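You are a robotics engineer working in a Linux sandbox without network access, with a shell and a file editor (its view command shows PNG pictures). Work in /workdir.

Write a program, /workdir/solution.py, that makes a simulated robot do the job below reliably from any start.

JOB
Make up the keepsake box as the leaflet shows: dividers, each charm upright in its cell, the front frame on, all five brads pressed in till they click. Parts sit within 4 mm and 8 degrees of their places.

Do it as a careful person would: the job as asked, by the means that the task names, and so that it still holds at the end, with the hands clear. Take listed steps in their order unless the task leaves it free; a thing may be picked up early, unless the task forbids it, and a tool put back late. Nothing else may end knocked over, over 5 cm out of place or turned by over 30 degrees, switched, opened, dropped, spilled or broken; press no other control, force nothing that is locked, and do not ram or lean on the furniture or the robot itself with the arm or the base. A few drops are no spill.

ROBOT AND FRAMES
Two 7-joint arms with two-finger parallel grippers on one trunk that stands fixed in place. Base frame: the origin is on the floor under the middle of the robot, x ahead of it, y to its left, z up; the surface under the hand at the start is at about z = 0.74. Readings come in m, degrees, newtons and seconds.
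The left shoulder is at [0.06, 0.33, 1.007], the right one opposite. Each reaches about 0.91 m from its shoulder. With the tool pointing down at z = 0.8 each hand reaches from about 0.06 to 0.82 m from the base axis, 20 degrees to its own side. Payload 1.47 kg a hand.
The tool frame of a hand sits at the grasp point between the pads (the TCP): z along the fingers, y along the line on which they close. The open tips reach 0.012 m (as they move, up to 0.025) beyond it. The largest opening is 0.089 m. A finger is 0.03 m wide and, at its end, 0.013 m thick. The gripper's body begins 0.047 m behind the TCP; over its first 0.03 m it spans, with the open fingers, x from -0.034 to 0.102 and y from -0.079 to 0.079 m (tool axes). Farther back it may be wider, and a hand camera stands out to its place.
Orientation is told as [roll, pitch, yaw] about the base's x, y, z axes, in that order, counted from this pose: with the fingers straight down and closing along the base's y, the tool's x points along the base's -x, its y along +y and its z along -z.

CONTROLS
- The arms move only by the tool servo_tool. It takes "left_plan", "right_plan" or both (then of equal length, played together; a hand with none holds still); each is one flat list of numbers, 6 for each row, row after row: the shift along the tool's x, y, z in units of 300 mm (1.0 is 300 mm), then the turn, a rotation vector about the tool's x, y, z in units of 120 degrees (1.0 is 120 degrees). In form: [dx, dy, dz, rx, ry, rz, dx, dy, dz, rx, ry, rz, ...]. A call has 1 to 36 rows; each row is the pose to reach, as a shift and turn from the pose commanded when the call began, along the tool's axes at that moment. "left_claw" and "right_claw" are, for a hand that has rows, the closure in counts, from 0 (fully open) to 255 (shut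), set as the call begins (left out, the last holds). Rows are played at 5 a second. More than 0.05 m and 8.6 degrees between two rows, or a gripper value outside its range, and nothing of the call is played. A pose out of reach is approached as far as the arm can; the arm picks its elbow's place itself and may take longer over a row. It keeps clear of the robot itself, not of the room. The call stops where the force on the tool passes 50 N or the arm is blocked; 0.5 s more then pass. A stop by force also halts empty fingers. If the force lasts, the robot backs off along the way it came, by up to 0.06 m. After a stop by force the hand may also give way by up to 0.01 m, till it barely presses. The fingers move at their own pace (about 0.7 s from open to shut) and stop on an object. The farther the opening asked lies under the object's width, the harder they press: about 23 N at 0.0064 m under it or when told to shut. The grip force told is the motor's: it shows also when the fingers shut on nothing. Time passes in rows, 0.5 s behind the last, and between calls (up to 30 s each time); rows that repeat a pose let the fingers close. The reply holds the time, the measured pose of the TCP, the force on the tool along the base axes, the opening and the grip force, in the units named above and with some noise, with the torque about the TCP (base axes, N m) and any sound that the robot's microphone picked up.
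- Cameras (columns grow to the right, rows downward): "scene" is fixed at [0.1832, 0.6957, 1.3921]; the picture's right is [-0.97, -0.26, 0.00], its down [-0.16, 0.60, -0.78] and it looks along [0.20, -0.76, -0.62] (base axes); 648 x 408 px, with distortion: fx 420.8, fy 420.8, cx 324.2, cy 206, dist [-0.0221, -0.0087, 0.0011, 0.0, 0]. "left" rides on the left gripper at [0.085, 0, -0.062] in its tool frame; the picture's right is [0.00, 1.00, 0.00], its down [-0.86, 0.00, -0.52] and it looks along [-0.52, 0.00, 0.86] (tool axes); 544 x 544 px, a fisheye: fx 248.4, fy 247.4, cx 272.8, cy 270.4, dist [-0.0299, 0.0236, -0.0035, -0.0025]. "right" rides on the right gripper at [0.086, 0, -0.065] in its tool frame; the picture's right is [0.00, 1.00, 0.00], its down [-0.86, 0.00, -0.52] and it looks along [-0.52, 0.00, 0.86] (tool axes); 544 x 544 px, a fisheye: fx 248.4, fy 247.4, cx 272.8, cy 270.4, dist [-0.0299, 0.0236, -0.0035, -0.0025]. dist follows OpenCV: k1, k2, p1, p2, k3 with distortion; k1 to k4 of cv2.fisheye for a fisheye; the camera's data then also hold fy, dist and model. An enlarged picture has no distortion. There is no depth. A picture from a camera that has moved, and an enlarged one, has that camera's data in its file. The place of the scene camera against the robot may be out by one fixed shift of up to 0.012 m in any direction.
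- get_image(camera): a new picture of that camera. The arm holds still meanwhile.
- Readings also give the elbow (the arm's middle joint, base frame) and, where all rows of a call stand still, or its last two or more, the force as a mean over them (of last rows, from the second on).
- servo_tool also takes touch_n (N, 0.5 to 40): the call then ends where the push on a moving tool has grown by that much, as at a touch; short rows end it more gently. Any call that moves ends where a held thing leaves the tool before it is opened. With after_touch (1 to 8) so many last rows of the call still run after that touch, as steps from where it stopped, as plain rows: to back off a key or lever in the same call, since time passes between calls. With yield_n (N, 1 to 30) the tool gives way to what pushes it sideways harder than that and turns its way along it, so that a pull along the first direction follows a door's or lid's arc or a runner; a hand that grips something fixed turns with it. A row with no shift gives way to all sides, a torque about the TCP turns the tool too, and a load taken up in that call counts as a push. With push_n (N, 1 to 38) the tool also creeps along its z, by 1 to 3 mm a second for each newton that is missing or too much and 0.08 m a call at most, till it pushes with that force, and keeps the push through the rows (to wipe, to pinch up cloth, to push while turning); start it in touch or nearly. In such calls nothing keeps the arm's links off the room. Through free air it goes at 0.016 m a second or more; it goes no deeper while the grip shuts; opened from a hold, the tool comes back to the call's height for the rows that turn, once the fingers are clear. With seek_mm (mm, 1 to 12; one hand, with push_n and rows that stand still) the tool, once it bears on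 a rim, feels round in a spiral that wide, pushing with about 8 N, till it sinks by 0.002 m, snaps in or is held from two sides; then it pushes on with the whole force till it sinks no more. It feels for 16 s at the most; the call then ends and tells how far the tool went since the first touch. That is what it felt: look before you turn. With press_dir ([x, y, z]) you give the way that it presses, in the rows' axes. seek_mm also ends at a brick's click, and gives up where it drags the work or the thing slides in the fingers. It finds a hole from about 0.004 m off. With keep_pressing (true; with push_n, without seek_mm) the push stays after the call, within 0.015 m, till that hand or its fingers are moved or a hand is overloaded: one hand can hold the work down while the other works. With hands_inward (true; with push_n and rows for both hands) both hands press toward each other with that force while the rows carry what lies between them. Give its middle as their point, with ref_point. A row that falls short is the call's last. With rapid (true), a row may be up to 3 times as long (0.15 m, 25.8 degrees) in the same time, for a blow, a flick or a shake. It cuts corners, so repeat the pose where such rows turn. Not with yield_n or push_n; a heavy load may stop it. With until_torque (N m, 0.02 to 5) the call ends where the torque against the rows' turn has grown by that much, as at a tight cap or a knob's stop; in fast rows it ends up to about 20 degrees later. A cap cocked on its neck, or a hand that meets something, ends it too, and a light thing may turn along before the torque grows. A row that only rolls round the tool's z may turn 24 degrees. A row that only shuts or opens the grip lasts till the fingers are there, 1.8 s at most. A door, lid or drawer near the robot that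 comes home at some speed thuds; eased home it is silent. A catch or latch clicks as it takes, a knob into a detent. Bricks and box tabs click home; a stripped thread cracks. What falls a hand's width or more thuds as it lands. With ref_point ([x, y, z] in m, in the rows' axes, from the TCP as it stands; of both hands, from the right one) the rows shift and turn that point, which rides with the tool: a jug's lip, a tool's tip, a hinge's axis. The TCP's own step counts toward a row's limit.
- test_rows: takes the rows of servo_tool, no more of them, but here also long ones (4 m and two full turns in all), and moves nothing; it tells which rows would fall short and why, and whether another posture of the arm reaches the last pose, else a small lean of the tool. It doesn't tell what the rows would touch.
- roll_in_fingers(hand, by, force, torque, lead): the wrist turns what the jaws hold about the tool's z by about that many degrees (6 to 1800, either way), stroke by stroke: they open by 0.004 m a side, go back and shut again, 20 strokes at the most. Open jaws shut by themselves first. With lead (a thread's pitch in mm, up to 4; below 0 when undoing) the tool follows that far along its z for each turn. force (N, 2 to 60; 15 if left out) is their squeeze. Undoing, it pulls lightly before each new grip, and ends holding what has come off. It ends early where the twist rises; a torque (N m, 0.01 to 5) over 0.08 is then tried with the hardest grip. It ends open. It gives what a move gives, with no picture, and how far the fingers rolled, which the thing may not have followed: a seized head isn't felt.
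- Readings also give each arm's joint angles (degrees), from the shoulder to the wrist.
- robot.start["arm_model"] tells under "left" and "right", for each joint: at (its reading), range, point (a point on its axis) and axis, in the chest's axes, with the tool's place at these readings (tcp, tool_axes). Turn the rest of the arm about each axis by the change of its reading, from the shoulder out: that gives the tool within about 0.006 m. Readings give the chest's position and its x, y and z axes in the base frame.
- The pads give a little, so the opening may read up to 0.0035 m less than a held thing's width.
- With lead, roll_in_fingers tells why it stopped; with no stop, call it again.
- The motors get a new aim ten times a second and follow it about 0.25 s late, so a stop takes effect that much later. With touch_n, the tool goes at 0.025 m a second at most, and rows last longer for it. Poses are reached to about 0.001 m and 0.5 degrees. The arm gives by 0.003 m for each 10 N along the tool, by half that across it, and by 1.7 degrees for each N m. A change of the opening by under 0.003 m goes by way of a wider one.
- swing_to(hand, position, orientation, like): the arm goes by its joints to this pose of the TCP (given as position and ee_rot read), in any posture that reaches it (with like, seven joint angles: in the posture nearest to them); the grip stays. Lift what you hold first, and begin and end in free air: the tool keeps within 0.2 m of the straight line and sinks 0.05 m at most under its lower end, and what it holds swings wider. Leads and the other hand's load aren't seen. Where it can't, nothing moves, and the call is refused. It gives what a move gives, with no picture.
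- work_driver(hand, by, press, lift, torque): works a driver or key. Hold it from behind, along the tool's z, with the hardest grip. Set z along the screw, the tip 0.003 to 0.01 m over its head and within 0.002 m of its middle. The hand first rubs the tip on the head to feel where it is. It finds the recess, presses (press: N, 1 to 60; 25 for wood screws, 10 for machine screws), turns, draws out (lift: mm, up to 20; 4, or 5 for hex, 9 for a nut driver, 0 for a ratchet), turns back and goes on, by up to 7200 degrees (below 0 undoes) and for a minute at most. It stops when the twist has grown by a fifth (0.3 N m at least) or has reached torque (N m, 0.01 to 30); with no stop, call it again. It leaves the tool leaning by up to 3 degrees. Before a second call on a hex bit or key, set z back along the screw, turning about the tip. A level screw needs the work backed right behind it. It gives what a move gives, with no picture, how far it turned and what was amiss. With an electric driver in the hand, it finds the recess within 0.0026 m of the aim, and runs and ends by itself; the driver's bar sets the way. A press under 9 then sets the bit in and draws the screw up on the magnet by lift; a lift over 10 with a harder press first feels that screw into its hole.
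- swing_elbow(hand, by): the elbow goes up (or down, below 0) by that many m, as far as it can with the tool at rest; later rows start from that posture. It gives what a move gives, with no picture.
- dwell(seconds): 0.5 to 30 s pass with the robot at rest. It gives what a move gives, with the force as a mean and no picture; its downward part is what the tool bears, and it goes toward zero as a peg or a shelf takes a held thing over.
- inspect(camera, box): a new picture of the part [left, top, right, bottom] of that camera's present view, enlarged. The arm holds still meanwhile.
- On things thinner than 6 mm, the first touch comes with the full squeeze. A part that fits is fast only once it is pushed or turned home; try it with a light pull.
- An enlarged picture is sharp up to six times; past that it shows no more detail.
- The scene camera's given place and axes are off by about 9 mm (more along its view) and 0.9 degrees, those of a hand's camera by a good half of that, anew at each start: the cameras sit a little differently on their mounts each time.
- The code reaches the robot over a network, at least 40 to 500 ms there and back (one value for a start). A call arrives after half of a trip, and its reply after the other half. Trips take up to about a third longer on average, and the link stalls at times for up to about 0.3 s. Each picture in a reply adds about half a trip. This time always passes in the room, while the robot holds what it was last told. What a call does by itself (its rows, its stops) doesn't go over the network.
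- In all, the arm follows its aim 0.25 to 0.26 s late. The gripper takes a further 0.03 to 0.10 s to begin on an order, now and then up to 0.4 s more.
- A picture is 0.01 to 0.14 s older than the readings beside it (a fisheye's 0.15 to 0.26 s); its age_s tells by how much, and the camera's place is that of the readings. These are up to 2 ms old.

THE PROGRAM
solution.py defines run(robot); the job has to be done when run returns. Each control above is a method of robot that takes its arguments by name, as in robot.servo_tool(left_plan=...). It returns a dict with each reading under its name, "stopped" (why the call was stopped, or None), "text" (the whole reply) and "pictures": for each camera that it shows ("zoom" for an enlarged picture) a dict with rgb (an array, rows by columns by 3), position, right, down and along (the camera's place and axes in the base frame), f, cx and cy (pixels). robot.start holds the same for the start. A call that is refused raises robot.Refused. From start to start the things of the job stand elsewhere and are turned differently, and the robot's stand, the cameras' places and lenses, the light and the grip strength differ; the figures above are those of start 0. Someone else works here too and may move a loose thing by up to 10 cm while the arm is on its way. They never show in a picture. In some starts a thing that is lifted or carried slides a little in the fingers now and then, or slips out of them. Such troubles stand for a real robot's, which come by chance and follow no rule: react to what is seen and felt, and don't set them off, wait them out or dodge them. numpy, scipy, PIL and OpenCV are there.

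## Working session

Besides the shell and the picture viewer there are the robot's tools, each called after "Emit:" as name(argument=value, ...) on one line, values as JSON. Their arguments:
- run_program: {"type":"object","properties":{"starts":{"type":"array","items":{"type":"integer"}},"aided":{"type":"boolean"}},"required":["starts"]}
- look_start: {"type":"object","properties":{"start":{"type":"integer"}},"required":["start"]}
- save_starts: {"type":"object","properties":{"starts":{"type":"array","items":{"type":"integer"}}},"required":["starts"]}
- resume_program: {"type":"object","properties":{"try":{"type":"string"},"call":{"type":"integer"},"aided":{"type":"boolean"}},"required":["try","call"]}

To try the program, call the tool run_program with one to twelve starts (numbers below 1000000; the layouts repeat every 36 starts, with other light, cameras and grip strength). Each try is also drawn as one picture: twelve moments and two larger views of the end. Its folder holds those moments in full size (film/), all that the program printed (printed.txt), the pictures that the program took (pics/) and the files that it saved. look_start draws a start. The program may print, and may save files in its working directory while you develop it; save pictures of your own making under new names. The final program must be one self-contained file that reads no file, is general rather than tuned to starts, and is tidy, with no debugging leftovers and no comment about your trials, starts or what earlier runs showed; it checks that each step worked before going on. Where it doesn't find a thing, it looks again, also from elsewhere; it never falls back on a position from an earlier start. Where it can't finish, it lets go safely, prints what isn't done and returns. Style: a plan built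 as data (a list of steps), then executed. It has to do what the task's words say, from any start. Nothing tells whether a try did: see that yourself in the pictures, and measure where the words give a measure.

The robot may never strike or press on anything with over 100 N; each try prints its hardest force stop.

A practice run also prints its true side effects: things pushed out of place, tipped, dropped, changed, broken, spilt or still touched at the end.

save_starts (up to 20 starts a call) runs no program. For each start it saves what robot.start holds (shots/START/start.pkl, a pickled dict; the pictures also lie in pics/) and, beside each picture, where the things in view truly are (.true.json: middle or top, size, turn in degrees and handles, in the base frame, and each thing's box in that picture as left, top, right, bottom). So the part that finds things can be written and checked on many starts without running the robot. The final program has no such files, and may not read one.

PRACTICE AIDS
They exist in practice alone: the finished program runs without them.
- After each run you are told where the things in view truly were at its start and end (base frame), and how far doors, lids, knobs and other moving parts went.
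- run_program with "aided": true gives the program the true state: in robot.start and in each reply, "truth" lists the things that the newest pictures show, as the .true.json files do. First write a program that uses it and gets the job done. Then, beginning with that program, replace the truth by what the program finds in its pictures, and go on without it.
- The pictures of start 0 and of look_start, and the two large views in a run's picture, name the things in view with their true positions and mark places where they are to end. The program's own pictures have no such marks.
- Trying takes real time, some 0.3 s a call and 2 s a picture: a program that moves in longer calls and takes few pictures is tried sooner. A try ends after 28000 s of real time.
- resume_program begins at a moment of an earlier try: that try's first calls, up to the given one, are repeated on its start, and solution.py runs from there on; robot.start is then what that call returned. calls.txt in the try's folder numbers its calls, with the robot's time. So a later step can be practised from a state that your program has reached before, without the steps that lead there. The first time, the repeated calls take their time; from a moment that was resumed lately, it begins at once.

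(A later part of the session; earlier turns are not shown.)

Emit:
run_program(starts=[0,1,2,3,4,5])

```text
start 0: the program ran to its end; ended at 1413 s after 760 calls; force stops 0; side effects: none; picture: runs/015_start0/film.png
truly, at the start (base frame, m): long divider middle [0.299, -0.23, 0.756], turned -90.0 degrees; long divider middle [0.257, -0.23, 0.756], turned -90.0 degrees; short divider middle [0.299, 0.005, 0.756], turned -90.0 degrees; short divider middle [0.257, 0.005, 0.756], turned -90.0 degrees; blue snowflake mount middle [0.657, -0.338, 0.753], turned -46.0 degrees; yellow balloon mount middle [0.365, -0.155, 0.762], turned -90.0 degrees; green bird mount middle [0.496, -0.438, 0.753], turned 26.0 degrees; pink cat mount middle [0.279, -0.363, 0.76], turned 101.0 degrees; red heart mount middle [0.583, -0.25, 0.758], turned 154.0 degrees; cream birdcage mount middle [0.447, -0.326, 0.762], turned -92.0 degrees; teal key mount middle [0.385, -0.431, 0.753], turned 43.0 degrees; purple flower mount middle [0.505, -0.142, 0.762], turned 170.0 degrees; orange camera mount middle [0.359, -0.234, 0.762], turned 76.0 degrees; front frame middle [0.443, 0.248, 0.757], turned -90.0 degrees; brass brad middle [0.281, 0.34, 0.766], turned -90.0 degrees; brass brad middle [0.281, 0.293, 0.766], turned -90.0 degrees
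truly, at the end (base frame, m): long divider middle [0.457, -0.005, 0.761], turned -95.0 degrees; long divider middle [0.408, -0.001, 0.761], turned -95.0 degrees; short divider middle [0.435, 0.025, 0.761], turned 176.0 degrees; short divider middle [0.43, -0.032, 0.761], turned 175.0 degrees; blue snowflake mount middle [0.486, 0.05, 0.767], turned -95.0 degrees; yellow balloon mount middle [0.481, -0.008, 0.767], turned -95.0 degrees; green bird mount middle [0.476, -0.064, 0.767], turned -95.0 degrees; pink cat mount middle [0.437, 0.053, 0.767], turned -95.0 degrees; red heart mount middle [0.434, -0.003, 0.767], turned -95.0 degrees; cream birdcage mount middle [0.429, -0.06, 0.767], turned -95.0 degrees; teal key mount middle [0.389, 0.058, 0.767], turned -95.0 degrees; purple flower mount middle [0.384, 0.0, 0.767], turned 85.0 degrees; orange camera mount middle [0.378, -0.057, 0.767], turned -95.0 degrees; front frame middle [0.432, -0.003, 0.774], turned -95.0 degrees; brass brad middle [0.281, 0.34, 0.766], turned -90.0 degrees; brass brad middle [0.281, 0.293, 0.766], turned -90.0 degrees

start 1: the program ran to its end; ended at 1040 s after 562 calls; force stops 0; side effects: none; picture: runs/015_start1/film.png
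truly, at the start (base frame, m): long divider middle [0.449, -0.28, 0.756], turned -90.0 degrees; long divider middle [0.407, -0.28, 0.756], turned -90.0 degrees; short divider middle [0.449, -0.045, 0.756], turned -90.0 degrees; short divider middle [0.407, -0.045, 0.756], turned -90.0 degrees; blue snowflake mount middle [0.551, -0.472, 0.753], turned 54.0 degrees; yellow balloon mount middle [0.515, -0.205, 0.762], turned -90.0 degrees; green bird mount middle [0.573, -0.364, 0.762], turned -144.0 degrees; pink cat mount middle [0.666, -0.455, 0.753], turned 105.0 degrees; red heart mount middle [0.787, -0.298, 0.753], turned 17.0 degrees; cream birdcage mount middle [0.515, -0.286, 0.762], turned -91.0 degrees; teal key mount middle [0.441, -0.477, 0.753], turned -95.0 degrees; purple flower mount middle [0.584, -0.187, 0.762], turned 4.0 degrees; orange camera mount middle [0.663, -0.253, 0.762], turned -41.0 degrees; front frame middle [0.593, 0.198, 0.757], turned -90.0 degrees; brass brad middle [0.431, 0.29, 0.766], turned -90.0 degrees; brass brad middle [0.431, 0.243, 0.766], turned -90.0 degrees
truly, at the end (base frame, m): long divider middle [0.616, -0.044, 0.761], turned -90.0 degrees; long divider middle [0.567, -0.044, 0.761], turned -90.0 degrees; short divider middle [0.591, -0.016, 0.761], turned -180.0 degrees; short divider middle [0.592, -0.073, 0.761], turned 0.0 degrees; blue snowflake mount middle [0.64, 0.013, 0.767], turned -90.0 degrees; yellow balloon mount middle [0.64, -0.044, 0.767], turned -90.0 degrees; green bird mount middle [0.641, -0.101, 0.767], turned -90.0 degrees; pink cat mount middle [0.591, 0.012, 0.767], turned -90.0 degrees; red heart mount middle [0.592, -0.045, 0.767], turned -89.0 degrees; cream birdcage mount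 middle [0.593, -0.102, 0.767], turned -90.0 degrees; teal key mount middle [0.542, 0.013, 0.767], turned -90.0 degrees; purple flower mount middle [0.542, -0.044, 0.767], turned -90.0 degrees; orange camera mount middle [0.543, -0.102, 0.767], turned -90.0 degrees; front frame middle [0.591, -0.044, 0.774], turned -90.0 degrees; brass brad middle [0.431, 0.29, 0.766], turned -90.0 degrees; brass brad middle [0.431, 0.243, 0.766], turned -90.0 degrees

start 2: the program ran to its end; ended at 1136 s after 632 calls; force stops 0; side effects: none; picture: runs/015_start2/film.png
truly, at the start (base frame, m): long divider middle [0.399, -0.33, 0.756], turned -90.0 degrees; long divider middle [0.357, -0.33, 0.756], turned -90.0 degrees; short divider middle [0.399, -0.095, 0.756], turned -90.0 degrees; short divider middle [0.357, -0.095, 0.756], turned -90.0 degrees; blue snowflake mount middle [0.451, -0.526, 0.753], turned 43.0 degrees; yellow balloon mount middle [0.535, -0.315, 0.762], turned -4.0 degrees; green bird mount middle [0.589, -0.512, 0.753], turned 26.0 degrees; pink cat mount middle [0.365, -0.472, 0.758], turned 25.0 degrees; red heart mount middle [0.618, -0.28, 0.762], turned 57.0 degrees; cream birdcage mount middle [0.465, -0.336, 0.762], turned -91.0 degrees; teal key mount middle [0.72, -0.439, 0.753], turned 102.0 degrees; purple flower mount middle [0.553, -0.389, 0.762], turned -90.0 degrees; orange camera mount middle [0.616, -0.394, 0.762], turned -3.0 degrees; front frame middle [0.543, 0.148, 0.757], turned -90.0 degrees; brass brad middle [0.381, 0.24, 0.766], turned -90.0 degrees; brass brad middle [0.381, 0.193, 0.766], turned -90.0 degrees
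truly, at the end (base frame, m): long divider middle [0.55, -0.094, 0.761], turned -90.0 degrees; long divider middle [0.501, -0.093, 0.761], turned -90.0 degrees; short divider middle [0.526, -0.065, 0.761], turned 0.0 degrees; short divider middle [0.526, -0.122, 0.761], turned 0.0 degrees; blue snowflake mount middle [0.576, -0.036, 0.767], turned 90.0 degrees; yellow balloon mount middle [0.576, -0.094, 0.767], turned -90.0 degrees; green bird mount middle [0.576, -0.15, 0.767], turned -90.0 degrees; pink cat mount middle [0.526, -0.037, 0.767], turned -90.0 degrees; red heart mount middle [0.527, -0.093, 0.767], turned -90.0 degrees; cream birdcage mount middle [0.526, -0.15, 0.767], turned -90.0 degrees; teal key mount middle [0.478, -0.037, 0.767], turned -90.0 degrees; purple flower mount middle [0.477, -0.093, 0.767], turned 90.0 degrees; orange camera mount middle [0.478, -0.15, 0.767], turned -90.0 degrees; front frame middle [0.525, -0.093, 0.774], turned -90.0 degrees; brass brad middle [0.444, 0.001, 0.779], turned -95.0 degrees; brass brad middle [0.607, -0.188, 0.779], turned 120.0 degrees

start 3: the program ran to its end; ended at 1618 s after 718 calls; force stops 0; side effects: none; picture: runs/015_start3/film.png
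truly, at the start (base frame, m): long divider middle [0.399, -0.33, 0.756], turned -90.0 degrees; long divider middle [0.357, -0.33, 0.756], turned -90.0 degrees; short divider middle [0.399, -0.095, 0.756], turned -90.0 degrees; short divider middle [0.357, -0.095, 0.756], turned -90.0 degrees; blue snowflake mount middle [0.526, -0.243, 0.762], turned -172.0 degrees; yellow balloon mount middle [0.597, -0.257, 0.762], turned 89.0 degrees; green bird mount middle [0.703, -0.427, 0.753], turned 128.0 degrees; pink cat mount middle [0.496, -0.426, 0.762], turned -77.0 degrees; red heart mount middle [0.37, -0.469, 0.759], turned 123.0 degrees; cream birdcage mount middle [0.465, -0.336, 0.762], turned -91.0 degrees; teal key mount middle [0.617, -0.527, 0.753], turned -150.0 degrees; purple flower mount middle [0.605, -0.346, 0.762], turned -112.0 degrees; orange camera mount middle [0.576, -0.421, 0.762], turned 41.0 degrees; front frame middle [0.543, 0.148, 0.757], turned -90.0 degrees; brass brad middle [0.381, 0.24, 0.766], turned -90.0 degrees; brass brad middle [0.381, 0.193, 0.766], turned -90.0 degrees
truly, at the end (base frame, m): long divider middle [0.572, -0.087, 0.761], turned -89.0 degrees; long divider middle [0.523, -0.088, 0.761], turned -89.0 degrees; short divider middle [0.547, -0.059, 0.761], turned 1.0 degrees; short divider middle [0.548, -0.116, 0.761], turned 1.0 degrees; blue snowflake mount middle [0.595, -0.031, 0.767], turned 91.0 degrees; yellow balloon mount middle [0.596, -0.088, 0.767], turned -89.0 degrees; green bird mount middle [0.597, -0.144, 0.767], turned -90.0 degrees; pink cat mount middle [0.547, -0.031, 0.767], turned -89.0 degrees; red heart mount middle [0.547, -0.088, 0.767], turned -89.0 degrees; cream birdcage mount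 middle [0.548, -0.145, 0.767], turned -89.0 degrees; teal key mount middle [0.497, -0.031, 0.767], turned -89.0 degrees; purple flower mount middle [0.499, -0.089, 0.767], turned -89.0 degrees; orange camera mount middle [0.5, -0.146, 0.767], turned -89.0 degrees; front frame middle [0.547, -0.087, 0.774], turned -89.0 degrees; brass brad middle [0.381, 0.24, 0.766], turned -90.0 degrees; brass brad middle [0.381, 0.193, 0.766], turned -90.0 degrees

start 4: the program ran to its end; ended at 270 s after 172 calls; force stops 0; side effects: none; picture: runs/015_start4/film.png
truly, at the start (base frame, m): long divider middle [0.399, -0.28, 0.756], turned -90.0 degrees; long divider middle [0.357, -0.28, 0.756], turned -90.0 degrees; short divider middle [0.399, -0.045, 0.756], turned -90.0 degrees; short divider middle [0.357, -0.045, 0.756], turned -90.0 degrees; blue snowflake mount middle [0.769, -0.359, 0.753], turned -55.0 degrees; yellow balloon mount middle [0.465, -0.205, 0.762], turned -90.0 degrees; green bird mount middle [0.558, -0.192, 0.762], turned 93.0 degrees; pink cat mount middle [0.38, -0.431, 0.758], turned -107.0 degrees; red heart mount middle [0.642, -0.374, 0.762], turned -33.0 degrees; cream birdcage mount middle [0.465, -0.286, 0.762], turned -91.0 degrees; teal key mount middle [0.565, -0.468, 0.753], turned 72.0 degrees; purple flower mount middle [0.697, -0.476, 0.753], turned -144.0 degrees; orange camera mount middle [0.549, -0.357, 0.762], turned -59.0 degrees; front frame middle [0.543, 0.198, 0.757], turned -90.0 degrees; brass brad middle [0.394, 0.317, 0.751], turned 25.0 degrees; brass brad middle [0.381, 0.243, 0.766], turned -90.0 degrees
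truly, at the end (base frame, m): long divider middle [0.559, -0.045, 0.761], turned -90.0 degrees; long divider middle [0.357, -0.28, 0.756], turned -90.0 degrees; short divider middle [0.399, -0.045, 0.756], turned -90.0 degrees; short divider middle [0.357, -0.045, 0.756], turned -90.0 degrees; blue snowflake mount middle [0.769, -0.359, 0.753], turned -55.0 degrees; yellow balloon mount middle [0.465, -0.205, 0.762], turned -90.0 degrees; green bird mount middle [0.558, -0.192, 0.762], turned 93.0 degrees; pink cat mount middle [0.38, -0.431, 0.758], turned -106.0 degrees; red heart mount middle [0.642, -0.374, 0.762], turned -33.0 degrees; cream birdcage mount middle [0.465, -0.286, 0.762], turned -91.0 degrees; teal key mount middle [0.565, -0.468, 0.753], turned 72.0 degrees; purple flower mount middle [0.697, -0.476, 0.753], turned -144.0 degrees; orange camera mount middle [0.549, -0.357, 0.762], turned -59.0 degrees; front frame middle [0.543, 0.198, 0.757], turned -90.0 degrees; brass brad middle [0.394, 0.317, 0.751], turned 25.0 degrees; brass brad middle [0.381, 0.243, 0.766], turned -90.0 degrees

start 5: the program ran to its end; ended at 1652 s after 767 calls; force stops 0; side effects: none; picture: runs/015_start5/film.png
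truly, at the start (base frame, m): long divider middle [0.449, -0.28, 0.756], turned -90.0 degrees; long divider middle [0.407, -0.28, 0.756], turned -90.0 degrees; short divider middle [0.449, -0.045, 0.756], turned -90.0 degrees; short divider middle [0.407, -0.045, 0.756], turned -90.0 degrees; blue snowflake mount middle [0.58, -0.32, 0.762], turned 21.0 degrees; yellow balloon mount middle [0.515, -0.205, 0.762], turned -90.0 degrees; green bird mount middle [0.437, -0.421, 0.759], turned -20.0 degrees; pink cat mount middle [0.515, -0.367, 0.762], turned -93.0 degrees; red heart mount middle [0.819, -0.352, 0.753], turned -178.0 degrees; cream birdcage mount middle [0.737, -0.474, 0.753], turned -56.0 degrees; teal key mount middle [0.665, -0.367, 0.762], turned -88.0 degrees; purple flower mount middle [0.667, -0.256, 0.762], turned -163.0 degrees; orange camera mount middle [0.585, -0.238, 0.762], turned 111.0 degrees; front frame middle [0.584, 0.217, 0.757], turned -165.0 degrees; brass brad middle [0.431, 0.29, 0.766], turned -90.0 degrees; brass brad middle [0.431, 0.243, 0.766], turned -90.0 degrees
truly, at the end (base frame, m): long divider middle [0.61, -0.054, 0.761], turned -91.0 degrees; long divider middle [0.56, -0.053, 0.761], turned -91.0 degrees; short divider middle [0.585, -0.025, 0.761], turned 179.0 degrees; short divider middle [0.584, -0.082, 0.761], turned -1.0 degrees; blue snowflake mount middle [0.634, 0.002, 0.767], turned -91.0 degrees; yellow balloon mount middle [0.634, -0.053, 0.767], turned -91.0 degrees; green bird mount middle [0.632, -0.112, 0.767], turned -91.0 degrees; pink cat mount middle [0.586, 0.004, 0.767], turned -91.0 degrees; red heart mount middle [0.585, -0.053, 0.767], turned -91.0 degrees; cream birdcage mount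 middle [0.585, -0.11, 0.767], turned -91.0 degrees; teal key mount middle [0.538, 0.004, 0.767], turned -91.0 degrees; purple flower mount middle [0.535, -0.052, 0.767], turned 87.0 degrees; orange camera mount middle [0.535, -0.111, 0.767], turned -91.0 degrees; front frame middle [0.585, -0.054, 0.774], turned -91.0 degrees; brass brad middle [0.501, -0.146, 0.779], turned -92.0 degrees; brass brad middle [0.504, 0.042, 0.779], turned -92.0 degrees
```

```bash
cd /workdir; for s in 0 1 2 3 4 5; do echo "== $s"; grep '!!' runs/015_start$s/log.txt; done; wc -l src/*.py; ls runs | tail -20
```

```text
== 0
 416.5 c199  !!PRINT far long divider: the long divider does not sit right
 459.2 c224  !!PRINT far long divider: the long divider does not sit right
 471.8 c231  !!PRINT far long divider: the long divider slipped out of the fingers
 472.6 c232  !!PRINT far long divider: the left hand did not get to where it was sent (stopped in row 1 (left hand): the held thing left the tool; the commanded pose is now the measured one)
 615.5 c322  !!PRINT left short divider: the short divider does not sit right
 660.0 c349  !!PRINT left short divider: the short divider does not sit right
 699.0 c374  !!PRINT left short divider: the short divider does not sit right
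 738.7 c399  !!PRINT left short divider: the short divider does not sit right
 789.1 c426  !!PRINT left short divider: the short divider does not sit right
 883.1 c482  !!PRINT snowflake charm: the snowflake charm slipped out of the fingers
1035.2 c572  !!PRINT heart charm: the fingers met something on their way to the heart charm
1358.7 c729  !!PRINT flower brad: there is no way to take hold of the flower brad
1372.8 c735  !!PRINT flower brad: there is no way to take hold of the flower brad
1387.0 c741  !!PRINT flower brad: there is no way to take hold of the flower brad
1395.8 c747  !!PRINT flower brad: there is no way to take hold of the flower brad
1404.2 c753  !!PRINT flower brad: there is no way to take hold of the flower brad
1412.7 c759  !!PRINT flower brad: there is no way to take hold of the flower brad
1412.7 c759  !!PRINT Not done: flower brad, far left brad, far right brad, near left brad, near right brad, check the whole box, clear the hands
1412.7 c759  !!END cpu 414 pictures 215 done 17/24
== 1
 383.9 c226  !!PRINT snowflake charm: the snowflake charm slipped out of the fingers
 514.9 c298  !!PRINT cat charm: the cat charm slipped out of the fingers
 822.2 c461  !!PRINT front frame: the front frame slipped out of the fingers
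 928.7 c519  !!PRINT far left brad: the brass brad slipped out of the fingers
 962.9 c538  !!PRINT far left brad: there is no way to take hold of the brass brad
 983.2 c544  !!PRINT far left brad: there is no way to take hold of the brass brad
1000.2 c550  !!PRINT far left brad: there is no way to take hold of the brass brad
1019.6 c556  !!PRINT far left brad: there is no way to take hold of the brass brad
1039.8 c562  !!PRINT far left brad: there is no way to take hold of the brass brad
1039.8 c562  !!PRINT Not done: far left brad, far right brad, near left brad, near right brad, check the whole box, clear the hands
1039.8 c562  !!END cpu 262 pictures 163 done 18/24
== 2
 517.6 c330  !!PRINT key charm: the fingers met something on their way to the key charm
 541.0 c343  !!PRINT key charm: the key charm slipped out of the fingers
 674.7 c417  !!PRINT front frame: the fingers have no room to put the front frame down
 710.9 c440  !!PRINT front frame: the fingers have no room to put the front frame down
 977.1 c574  !!PRINT near left brad: the brass brad does not sit right
1037.8 c602  !!PRINT near right brad: there is no way to take hold of the brass brad
1055.9 c608  !!PRINT near right brad: there is no way to take hold of the brass brad
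1077.2 c614  !!PRINT near right brad: there is no way to take hold of the brass brad
1100.1 c620  !!PRINT near right brad: there is no way to take hold of the brass brad
1119.5 c626  !!PRINT near right brad: there is no way to take hold of the brass brad
1135.6 c632  !!PRINT near right brad: there is no way to take hold of the brass brad
1135.6 c632  !!PRINT Not done: near right brad, check the whole box, clear the hands
1135.6 c632  !!END cpu 312 pictures 181 done 21/24
== 3
 415.0 c226  !!PRINT snowflake charm: the fingers did not close on the snowflake charm
 860.4 c426  !!PRINT front frame: the front frame does not sit right
1045.2 c504  !!PRINT far left brad: the brass brad does not sit right
1195.0 c562  !!PRINT far left brad: the brass brad does not sit right
1387.7 c635  !!PRINT far right brad: the fingers have no room to put the brass brad down
1431.8 c650  !!PRINT far right brad: there is no way to take hold of the brass brad
1456.1 c656  !!PRINT far right brad: there is no way to take hold of the brass brad
1559.7 c692  !!PRINT far right brad: the brass brad has not clicked
1567.8 c699  !!PRINT far right brad: the brass brad does not sit right
1595.5 c706  !!PRINT far right brad: there is no clear way for the arm
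1616.8 c718  !!PRINT Not done: far right brad, near left brad, near right brad, check the whole box, clear the hands
1616.8 c718  !!END cpu 320 pictures 191 done 19/24
== 4
 215.1 c142  !!PRINT far long divider: the long divider does not sit right
 226.3 c148  !!PRINT far long divider: there is no way to take hold of the long divider
 240.9 c154  !!PRINT far long divider: there is no way to take hold of the long divider
 247.4 c160  !!PRINT far long divider: there is no way to take hold of the long divider
 263.1 c166  !!PRINT far long divider: there is no way to take hold of the long divider
 269.8 c172  !!PRINT far long divider: there is no way to take hold of the long divider
 269.8 c172  !!PRINT Not done: far long divider, near long divider, left short divider, right short divider, snowflake charm, balloon charm, bird charm, cat charm, heart charm, birdcage charm, key charm, flower charm, camera charm, check the dividers and charms, front frame, flower brad, far left brad, far right brad, near left brad, near right brad, check the whole box, clear the hands
 269.8 c172  !!END cpu 100 pictures 68 done 2/24
== 5
 591.7 c313  !!PRINT heart charm: the fingers met something on their way to the heart charm
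 692.4 c360  !!PRINT key charm: the right hand did not get to where it was sent (None)
 907.7 c463  !!PRINT front frame: the front frame does not sit right
1176.2 c573  !!PRINT far right brad: the brass brad does not sit right
1223.7 c594  !!PRINT far right brad: the fingers have no room to put the brass brad down
1275.8 c617  !!PRINT far right brad: the fingers have no room to put the brass brad down
1366.0 c649  !!PRINT far right brad: the front frame is not where it was taken to be
1651.8 c767  !!END cpu 382 pictures 208 done 24/24
  122 src/a_base.py
   99 src/b_camera.py
  112 src/c_arm.py
  136 src/d_hand.py
  206 src/e_shapes.py
   99 src/f1_vision.py
  278 src/f2_parts.py
   39 src/f3_kinds.py
   94 src/g_room.py
   79 src/h_planner.py
  239 src/i_bench.py
  206 src/j_handling.py
  148 src/k_job.py
 1857 total
012_start1
012_start10
012_start12
012_start2
012_start25
012_start27
012_start29
012_start31
012_start35
012_start4
012_start5
012_start9
013_start0
014_start0
015_start0
015_start1
015_start2
015_start3
015_start4
015_start5
```

```bash
cd /workdir; cat src/a_base.py src/b_camera.py src/c_arm.py
```

```text
"""Makes up the keepsake box: dividers, charms, front frame and brads, in the leaflet's order.

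Lengths are in metres. Poses are 4 x 4 matrices in the base frame. A part's own frame has its origin in the middle of
its underside (a brad's: under its head) and, once the part is in the box, the box's axes: x toward the hanger, z up.
"""
import itertools
from dataclasses import dataclass, field, replace

import cv2
import numpy as np
from scipy.optimize import least_squares
from scipy.spatial import ConvexHull
from scipy.spatial.transform import Rotation

MM = 0.001
UP = np.array([0.0, 0.0, 1.0])


class Trouble(Exception):
    """An action did not work out; the step that it belongs to may be tried again."""


# ---------------------------------------------------------------------------------------------------------- geometry

def pose(position=(0, 0, 0), rotation=None):
    matrix = np.eye(4)
    matrix[:3, 3] = position
    if rotation is not None:
        matrix[:3, :3] = rotation
    return matrix


def turn(axis, degrees):
    """The rotation about the named axis, as a pose."""
    return pose(rotation=Rotation.from_euler(axis, degrees, degrees=True).as_matrix())


def shift(x=0.0, y=0.0, z=0.0):
    return pose((x, y, z))


def nudge(vector):
    """The pose for a shift and a rotation vector (radians)."""
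    return pose(vector[:3], Rotation.from_rotvec(vector[3:6]).as_matrix())


def inverse(matrix):
    return pose(-matrix[:3, :3].T @ matrix[:3, 3], matrix[:3, :3].T)


def apply(matrix, points):
    return np.asarray(points, float) @ matrix[:3, :3].T + matrix[:3, 3]


def unit(vectors):
    vectors = np.asarray(vectors, float)
    return vectors / np.maximum(np.linalg.norm(vectors, axis=-1, keepdims=True), 1e-12)


def gap(first, second):
    """How far two poses are apart: metres and degrees."""
    angle = Rotation.from_matrix(first[:3, :3].T @ second[:3, :3]).magnitude()
    return np.linalg.norm(first[:3, 3] - second[:3, 3]), np.degrees(angle)


def lean(matrix):
    """The angle in degrees between a pose's z axis and the vertical."""
    return np.degrees(np.arccos(np.clip(matrix[2, 2], -1, 1)))


def heading(matrix):
    return np.degrees(np.arctan2(matrix[1, 0] - matrix[0, 1], matrix[0, 0] + matrix[1, 1]))


def between(first, second, share):
    rotation = Rotation.from_matrix(first[:3, :3].T @ second[:3, :3]).as_rotvec()
    return pose(first[:3, 3] + share * (second[:3, 3] - first[:3, 3]),
                first[:3, :3] @ Rotation.from_rotvec(share * rotation).as_matrix())


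def raised(matrix, height):
    return shift(z=height) @ matrix


@dataclass
class Block:
    """A cuboid: the pose of its middle and its half sizes."""
    pose: np.ndarray
    half: np.ndarray

    def moved(self, matrix):
        return Block(matrix @ self.pose, self.half)

    def corners(self):
        return apply(self.pose, np.array(list(itertools.product((-1, 1), repeat=3))) * self.half)

    def distance(self, points):
        """The signed distance of points from the surface."""
        return self.distance_within(np.moveaxis((points - self.pose[:3, 3]) @ self.pose[:3, :3], -1, 0))

    def distance_within(self, coordinates):
        """The same for points given as the arrays of their x, y and z in the cuboid's own frame."""
        x, y, z = (np.abs(values) - float(half) for values, half in zip(coordinates, self.half))
        outside = np.sqrt(np.maximum(x, 0) ** 2 + np.maximum(y, 0) ** 2 + np.maximum(z, 0) ** 2)
        return outside + np.minimum(np.maximum(np.maximum(x, y), z), 0)

    def hides(self, points, eye, margin=0.0):
        """Whether the cuboid, grown by the margin, lies between each point and the eye."""
        start = (points - self.pose[:3, 3]) @ self.pose[:3, :3]
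        way = (eye - points) @ self.pose[:3, :3]
        way = np.where(np.abs(way) < 1e-9, 1e-9, way)
        near, far = (-self.half - margin - start) / way, (self.half + margin - start) / way
        enter, leave = np.minimum(near, far).max(axis=-1), np.maximum(near, far).min(axis=-1)
        return (enter < leave) & (leave > 0) & (enter < 1)


def block(x, y, z):
    """The cuboid with these ranges, given in millimetres."""
    ranges = np.sort(np.array([x, y, z], float), axis=1) * MM
    return Block(pose(ranges.mean(axis=1)), (ranges[:, 1] - ranges[:, 0]) / 2)


# ----------------------------------------------------------------------------------------------------------- pictures

def tones(rgb, white):
    """Colours as a log brightness and two log ratios that give the hue (their angle) and its depth (their length)."""
    logs = np.log(np.asarray(rgb, np.float32) / white.astype(np.float32) + 0.03)
    return logs @ np.array([[0.333, 0.333, 0.333], [0.816, -0.408, -0.408], [0, 0.707, -0.707]], np.float32).T


class View:
    """A picture from a hand's camera, with the tool's pose and the camera's pose in the tool frame (its mount)."""

    def __init__(self, picture, tool, mount, white, blockers):
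        self.picture, self.tool, self.white, self.blockers = picture, tool, white, blockers
        self.rgb = np.ascontiguousarray(picture["rgb"])
        self.focal = np.array([picture["f"], picture.get("fy", picture["f"])])
        self.centre = np.array([picture["cx"], picture["cy"]])
        self.fisheye = picture.get("model") == "fisheye"
        self.dist = picture.get("dist")
        self.size = np.array(self.rgb.shape[1::-1])
        self.remount(mount)

    def remount(self, mount):
        self.mount, self.pose = mount, self.tool @ mount
        self.eye = self.pose[:3, 3]

    def behind(self, solids):
        """The same view, in which these blocks hide things too."""
        cores = [Block(solid.pose, solid.half - 1.5 * MM) for solid in solids if solid.half.min() > 2 * MM]
        return View(self.picture, self.tool, self.mount, self.white, self.blockers + cores)

    def _bend(self, angle):
        return 1 + sum(k * angle ** (2 * n + 2) for n, k in enumerate(self.dist))

    def project(self, points):
        local = (np.asarray(points, float) - self.eye) @ self.pose[:3, :3]
        side, depth = local[..., :2], local[..., 2:]
        if self.fisheye:
            radius = np.maximum(np.linalg.norm(side, axis=-1, keepdims=True), 1e-12)
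            angle = np.arctan2(radius, depth)
            flat = side / radius * angle * self._bend(np.minimum(angle, 1.4))
        else:
            flat = side / np.maximum(depth, 1e-3)
        return flat * self.focal + self.centre

    def rays(self, pixels):
        flat = (np.asarray(pixels, float) - self.centre) / self.focal
        if self.fisheye:
            bent = angle = np.maximum(np.linalg.norm(flat, axis=-1, keepdims=True), 1e-12)
            for _ in range(6):
                angle = bent / self._bend(np.minimum(angle, 1.4))
            local = np.concatenate([flat / bent * np.sin(angle), np.cos(angle)], axis=-1)
        else:
            local = np.concatenate([flat, np.ones_like(flat[..., :1])], axis=-1)
        return unit(local) @ self.pose[:3, :3].T

    def on_level(self, pixels, height):
        """Where the pixels' rays meet the level plane at that height."""
        rays = self.rays(pixels)
        return self.eye + rays * (height - self.eye[2]) / np.minimum(rays[..., 2:], -1e-6)

    def grain(self, points):
        """The size of a pixel at the points."""
        return np.linalg.norm(np.mean(points, axis=0) - self.eye) / self.focal[0]

    def shows(self, points, border=4):
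        """Whether the points lie in the picture and are not behind the hand."""
        points = np.asarray(points, float)
        pixels = self.project(points)
        seen = ((pixels >= border) & (pixels < self.size - 1 - border)).all(axis=-1)
        if self.fisheye:
            seen &= np.linalg.norm(pixels - self.centre, axis=-1) < self.size.min() / 2 - 8 - border
        for blocker in self.blockers:
            seen &= ~blocker.hides(points, self.eye)
        return seen

    def sample(self, pixels, image=None):
        """The image's values at an (n, m, 2) array of pixels."""
        image = self.rgb if image is None else image
        return cv2.remap(image, np.asarray(pixels, np.float32), None, cv2.INTER_LINEAR,
                         borderMode=cv2.BORDER_REPLICATE).astype(np.float32)


class Chart:
    """A true-to-scale grid on the xy plane of a pose. Rows run against x and columns against y."""

    def __init__(self, plane, half, step):
        self.plane, self.step = plane, step
        self.reach = np.round(np.broadcast_to(half, 2) / step).astype(int)
        self.shape = tuple(2 * self.reach + 1)
        self.points = self.point(np.stack(np.indices(self.shape), axis=-1))

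    def point(self, cells):
        flat = (self.reach - np.asarray(cells, float)) * self.step
        return apply(self.plane, np.concatenate([flat, np.zeros_like(flat[..., :1])], axis=-1))

    def draw(self, view, image=None):
        return view.sample(view.project(self.points), image)


# --------------------------------------------------------------------------------------------------------------- arms

TOOL_DOWN = np.diag([-1.0, 1.0, -1.0, 1.0])
CAMERA = np.array([0.085, 0.0, -0.062])
CAMERA_AIM = unit([-0.36, 0.0, 0.93])
WIDEST, PICK_PLAY, PUT_PLAY = 89 * MM, 12 * MM, 5 * MM
OPENINGS = np.array([0.0, 7.7, 18.7, 32.8, 46.9, 68.2, 88.8]) * MM
CLAW_COUNTS = np.array([251, 230, 200, 160, 120, 60, 0])
TIP_REACH = np.array([25.0, 25.2, 25.3, 24.7, 23.4, 19.4, 12.2]) * MM


def tip_reach(opening):
    """How far the fingertips reach beyond the TCP."""
    return float(np.interp(opening, OPENINGS, TIP_REACH))


def hand_blocks(opening):
    """The fingers, their links and the gripper's body, in the tool frame."""
    inner, tip = opening / 2 / MM, tip_reach(opening) / MM
    blocks = [block((-34, 34), (-60, 60), (-150, -47))]
    for side in (-1, 1):
        blocks.append(block((-15, 15), (side * inner, side * (inner + 13)), (tip - 40, tip)))
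        blocks.append(block((-19, 19), (side * inner, side * (inner + 35)), (-70, tip - 36)))
    return blocks


def finger_balls(width, play=0.0):
    """Small balls (x, y, z, radius in the tool frame) on the room that the fingers sweep as they open by the play."""
    inner, outer, tip = width / 2 / MM, (width + play) / 2 / MM + 13, tip_reach(width) / MM
    return np.array([(x, side * y, tip - z, 0.5) for side in (-1, 1) for x in np.linspace(-14.5, 14.5, 7)
                     for y in np.linspace(inner + 0.5, outer - 0.5, 4) for z in (0.5, 8, 17, 28)
                     if z < 1 or abs(x) > 14 or y > outer - 1]) * MM


def body_balls(width):
    """Balls that enclose the fingers' links, the gripper's body, its camera and the wrist."""
    inner, tip = width / 2 / MM, tip_reach(width) / MM
    balls = [(0, 0, -z, 50) for z in (100, 150, 200, 250)]
    balls += [(85, 0, -64, 24), (62, 0, -95, 22), (40, 0, -125, 22), (-50, 0, -135, 30)]
    for side in (-1, 1):
        balls += [(0, side * (inner + 15), tip - 52, 20), (0, side * 48, -78, 32)]
    return np.array(balls) * MM


def clearance(tools, balls, obstacles, enough=0.03):
    """For each tool pose, how far the balls that ride on it keep from the obstacles, as far as that is under enough."""
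    tools = np.asarray(tools).reshape(-1, 4, 4)
    middle = (balls[:, :3].min(axis=0) + balls[:, :3].max(axis=0)) / 2
    reach = (np.linalg.norm(balls[:, :3] - middle, axis=1) + balls[:, 3]).max()
    middles = tools[:, :3, :3] @ middle + tools[:, :3, 3]
    centres = np.vstack([balls[:, :3].T, np.ones(len(balls))]).astype(np.float32)
    least = np.full(len(tools), enough)
    for obstacle in obstacles:
        near = (obstacle.distance(middles) < reach + least) & (least > -5 * MM)
        if near.any():
            local = (inverse(obstacle.pose) @ tools[near])[:, :3].transpose(1, 0, 2).astype(np.float32) @ centres
            least[near] = np.minimum(least[near], (obstacle.distance_within(local) - balls[:, 3]).min(axis=1))
    return least


class Kinematics:
    """An arm's joints, for many postures at once."""

    def __init__(self, model, chest):
        self.zero, self.limits = np.radians(model["at"]), np.radians(model["range"])
        self.points = apply(chest, model["point"])
        self.axes = unit(model["axis"]) @ chest[:3, :3].T
        self.tool = chest @ pose(model["tcp"], Rotation.from_matrix(np.array(model["tool_axes"]).T).as_matrix())
        self.shoulder = self.points[0]
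        self.screws = np.zeros((7, 4, 4))
        self.screws[:, :3, :3] = np.cross(np.eye(3), self.axes[:, None])
        self.screws[:, :3, 3] = np.cross(self.points, self.axes)

    def forward(self, joints):
        """The tool's poses, and each joint's point and axis."""
        angles = (joints - self.zero)[..., None, None]
        chain = np.eye(4) + np.sin(angles) * self.screws + (1 - np.cos(angles)) * (self.screws @ self.screws)
        for joint in range(1, 7):
            chain[:, joint] = chain[:, joint - 1] @ chain[:, joint]
        points, axes = ((chain[..., :3, :3] @ vectors[..., None])[..., 0] for vectors in (self.points, self.axes))
        return chain[:, -1] @ self.tool, points + chain[..., :3, 3], axes

    def solve(self, targets):
        """Elbow-up postures for the tool poses, and how many degrees each keeps from a limit (below 0: no reach)."""
        targets = np.asarray(targets)
        wrist = targets[:, :3, 3] - 0.25 * targets[:, :3, 2] - self.shoulder
        joints = np.tile(np.radians([0.0, 10, 0, 115, 0, 55, 0]), (len(targets), 1))
        joints[:, 0] = np.arctan2(wrist[:, 1], wrist[:, 0]) * self.axes[0, 2]
        tool, _, axes = self.forward(joints)
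        joints[:, 6] = np.arctan2((np.cross(tool[:, :3, 0], targets[:, :3, 0]) * axes[:, 6]).sum(axis=1),
                                  (tool[:, :3, 0] * targets[:, :3, 0]).sum(axis=1))
        ease = np.array([1, 1, 0.05, 1, 0.5, 1, 1])
        short = np.ones(len(targets), bool)
        for _ in range(16):
            tool, points, axes = self.forward(joints[short])
            twist = np.cross(tool[:, :3, :3], targets[short, :3, :3], axis=1).sum(axis=2) / 2
            error = np.concatenate([targets[short, :3, 3] - tool[:, :3, 3], 0.3 * twist], axis=1)
            slopes = np.concatenate([np.cross(axes, tool[:, None, :3, 3] - points), 0.3 * axes], axis=2)
            weighted = slopes * ease[:, None]
            system = weighted.transpose(0, 2, 1) @ slopes + 2e-4 * np.eye(6)
            step = (weighted @ np.linalg.solve(system, error[..., None]))[..., 0]
            joints[short] += step * np.minimum(1, 0.35 / np.maximum(np.abs(step).max(axis=1, keepdims=True), 1e-9))
            short[short] = np.linalg.norm(error, axis=1) > 0.5 * MM
            if not short.any():
                break
        joints[:, 6] = (joints[:, 6] + np.pi) % (2 * np.pi) - np.pi
        room = np.degrees(np.minimum(joints - self.limits[:, 0], self.limits[:, 1] - joints))
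        room[:, 3] = np.minimum(room[:, 3], np.degrees(joints[:, 3]) - 35)
        room[:, 4] = 80 - np.degrees(np.abs(joints[:, 4]))
        return joints, np.where(short, -1.0, room.min(axis=1))
```

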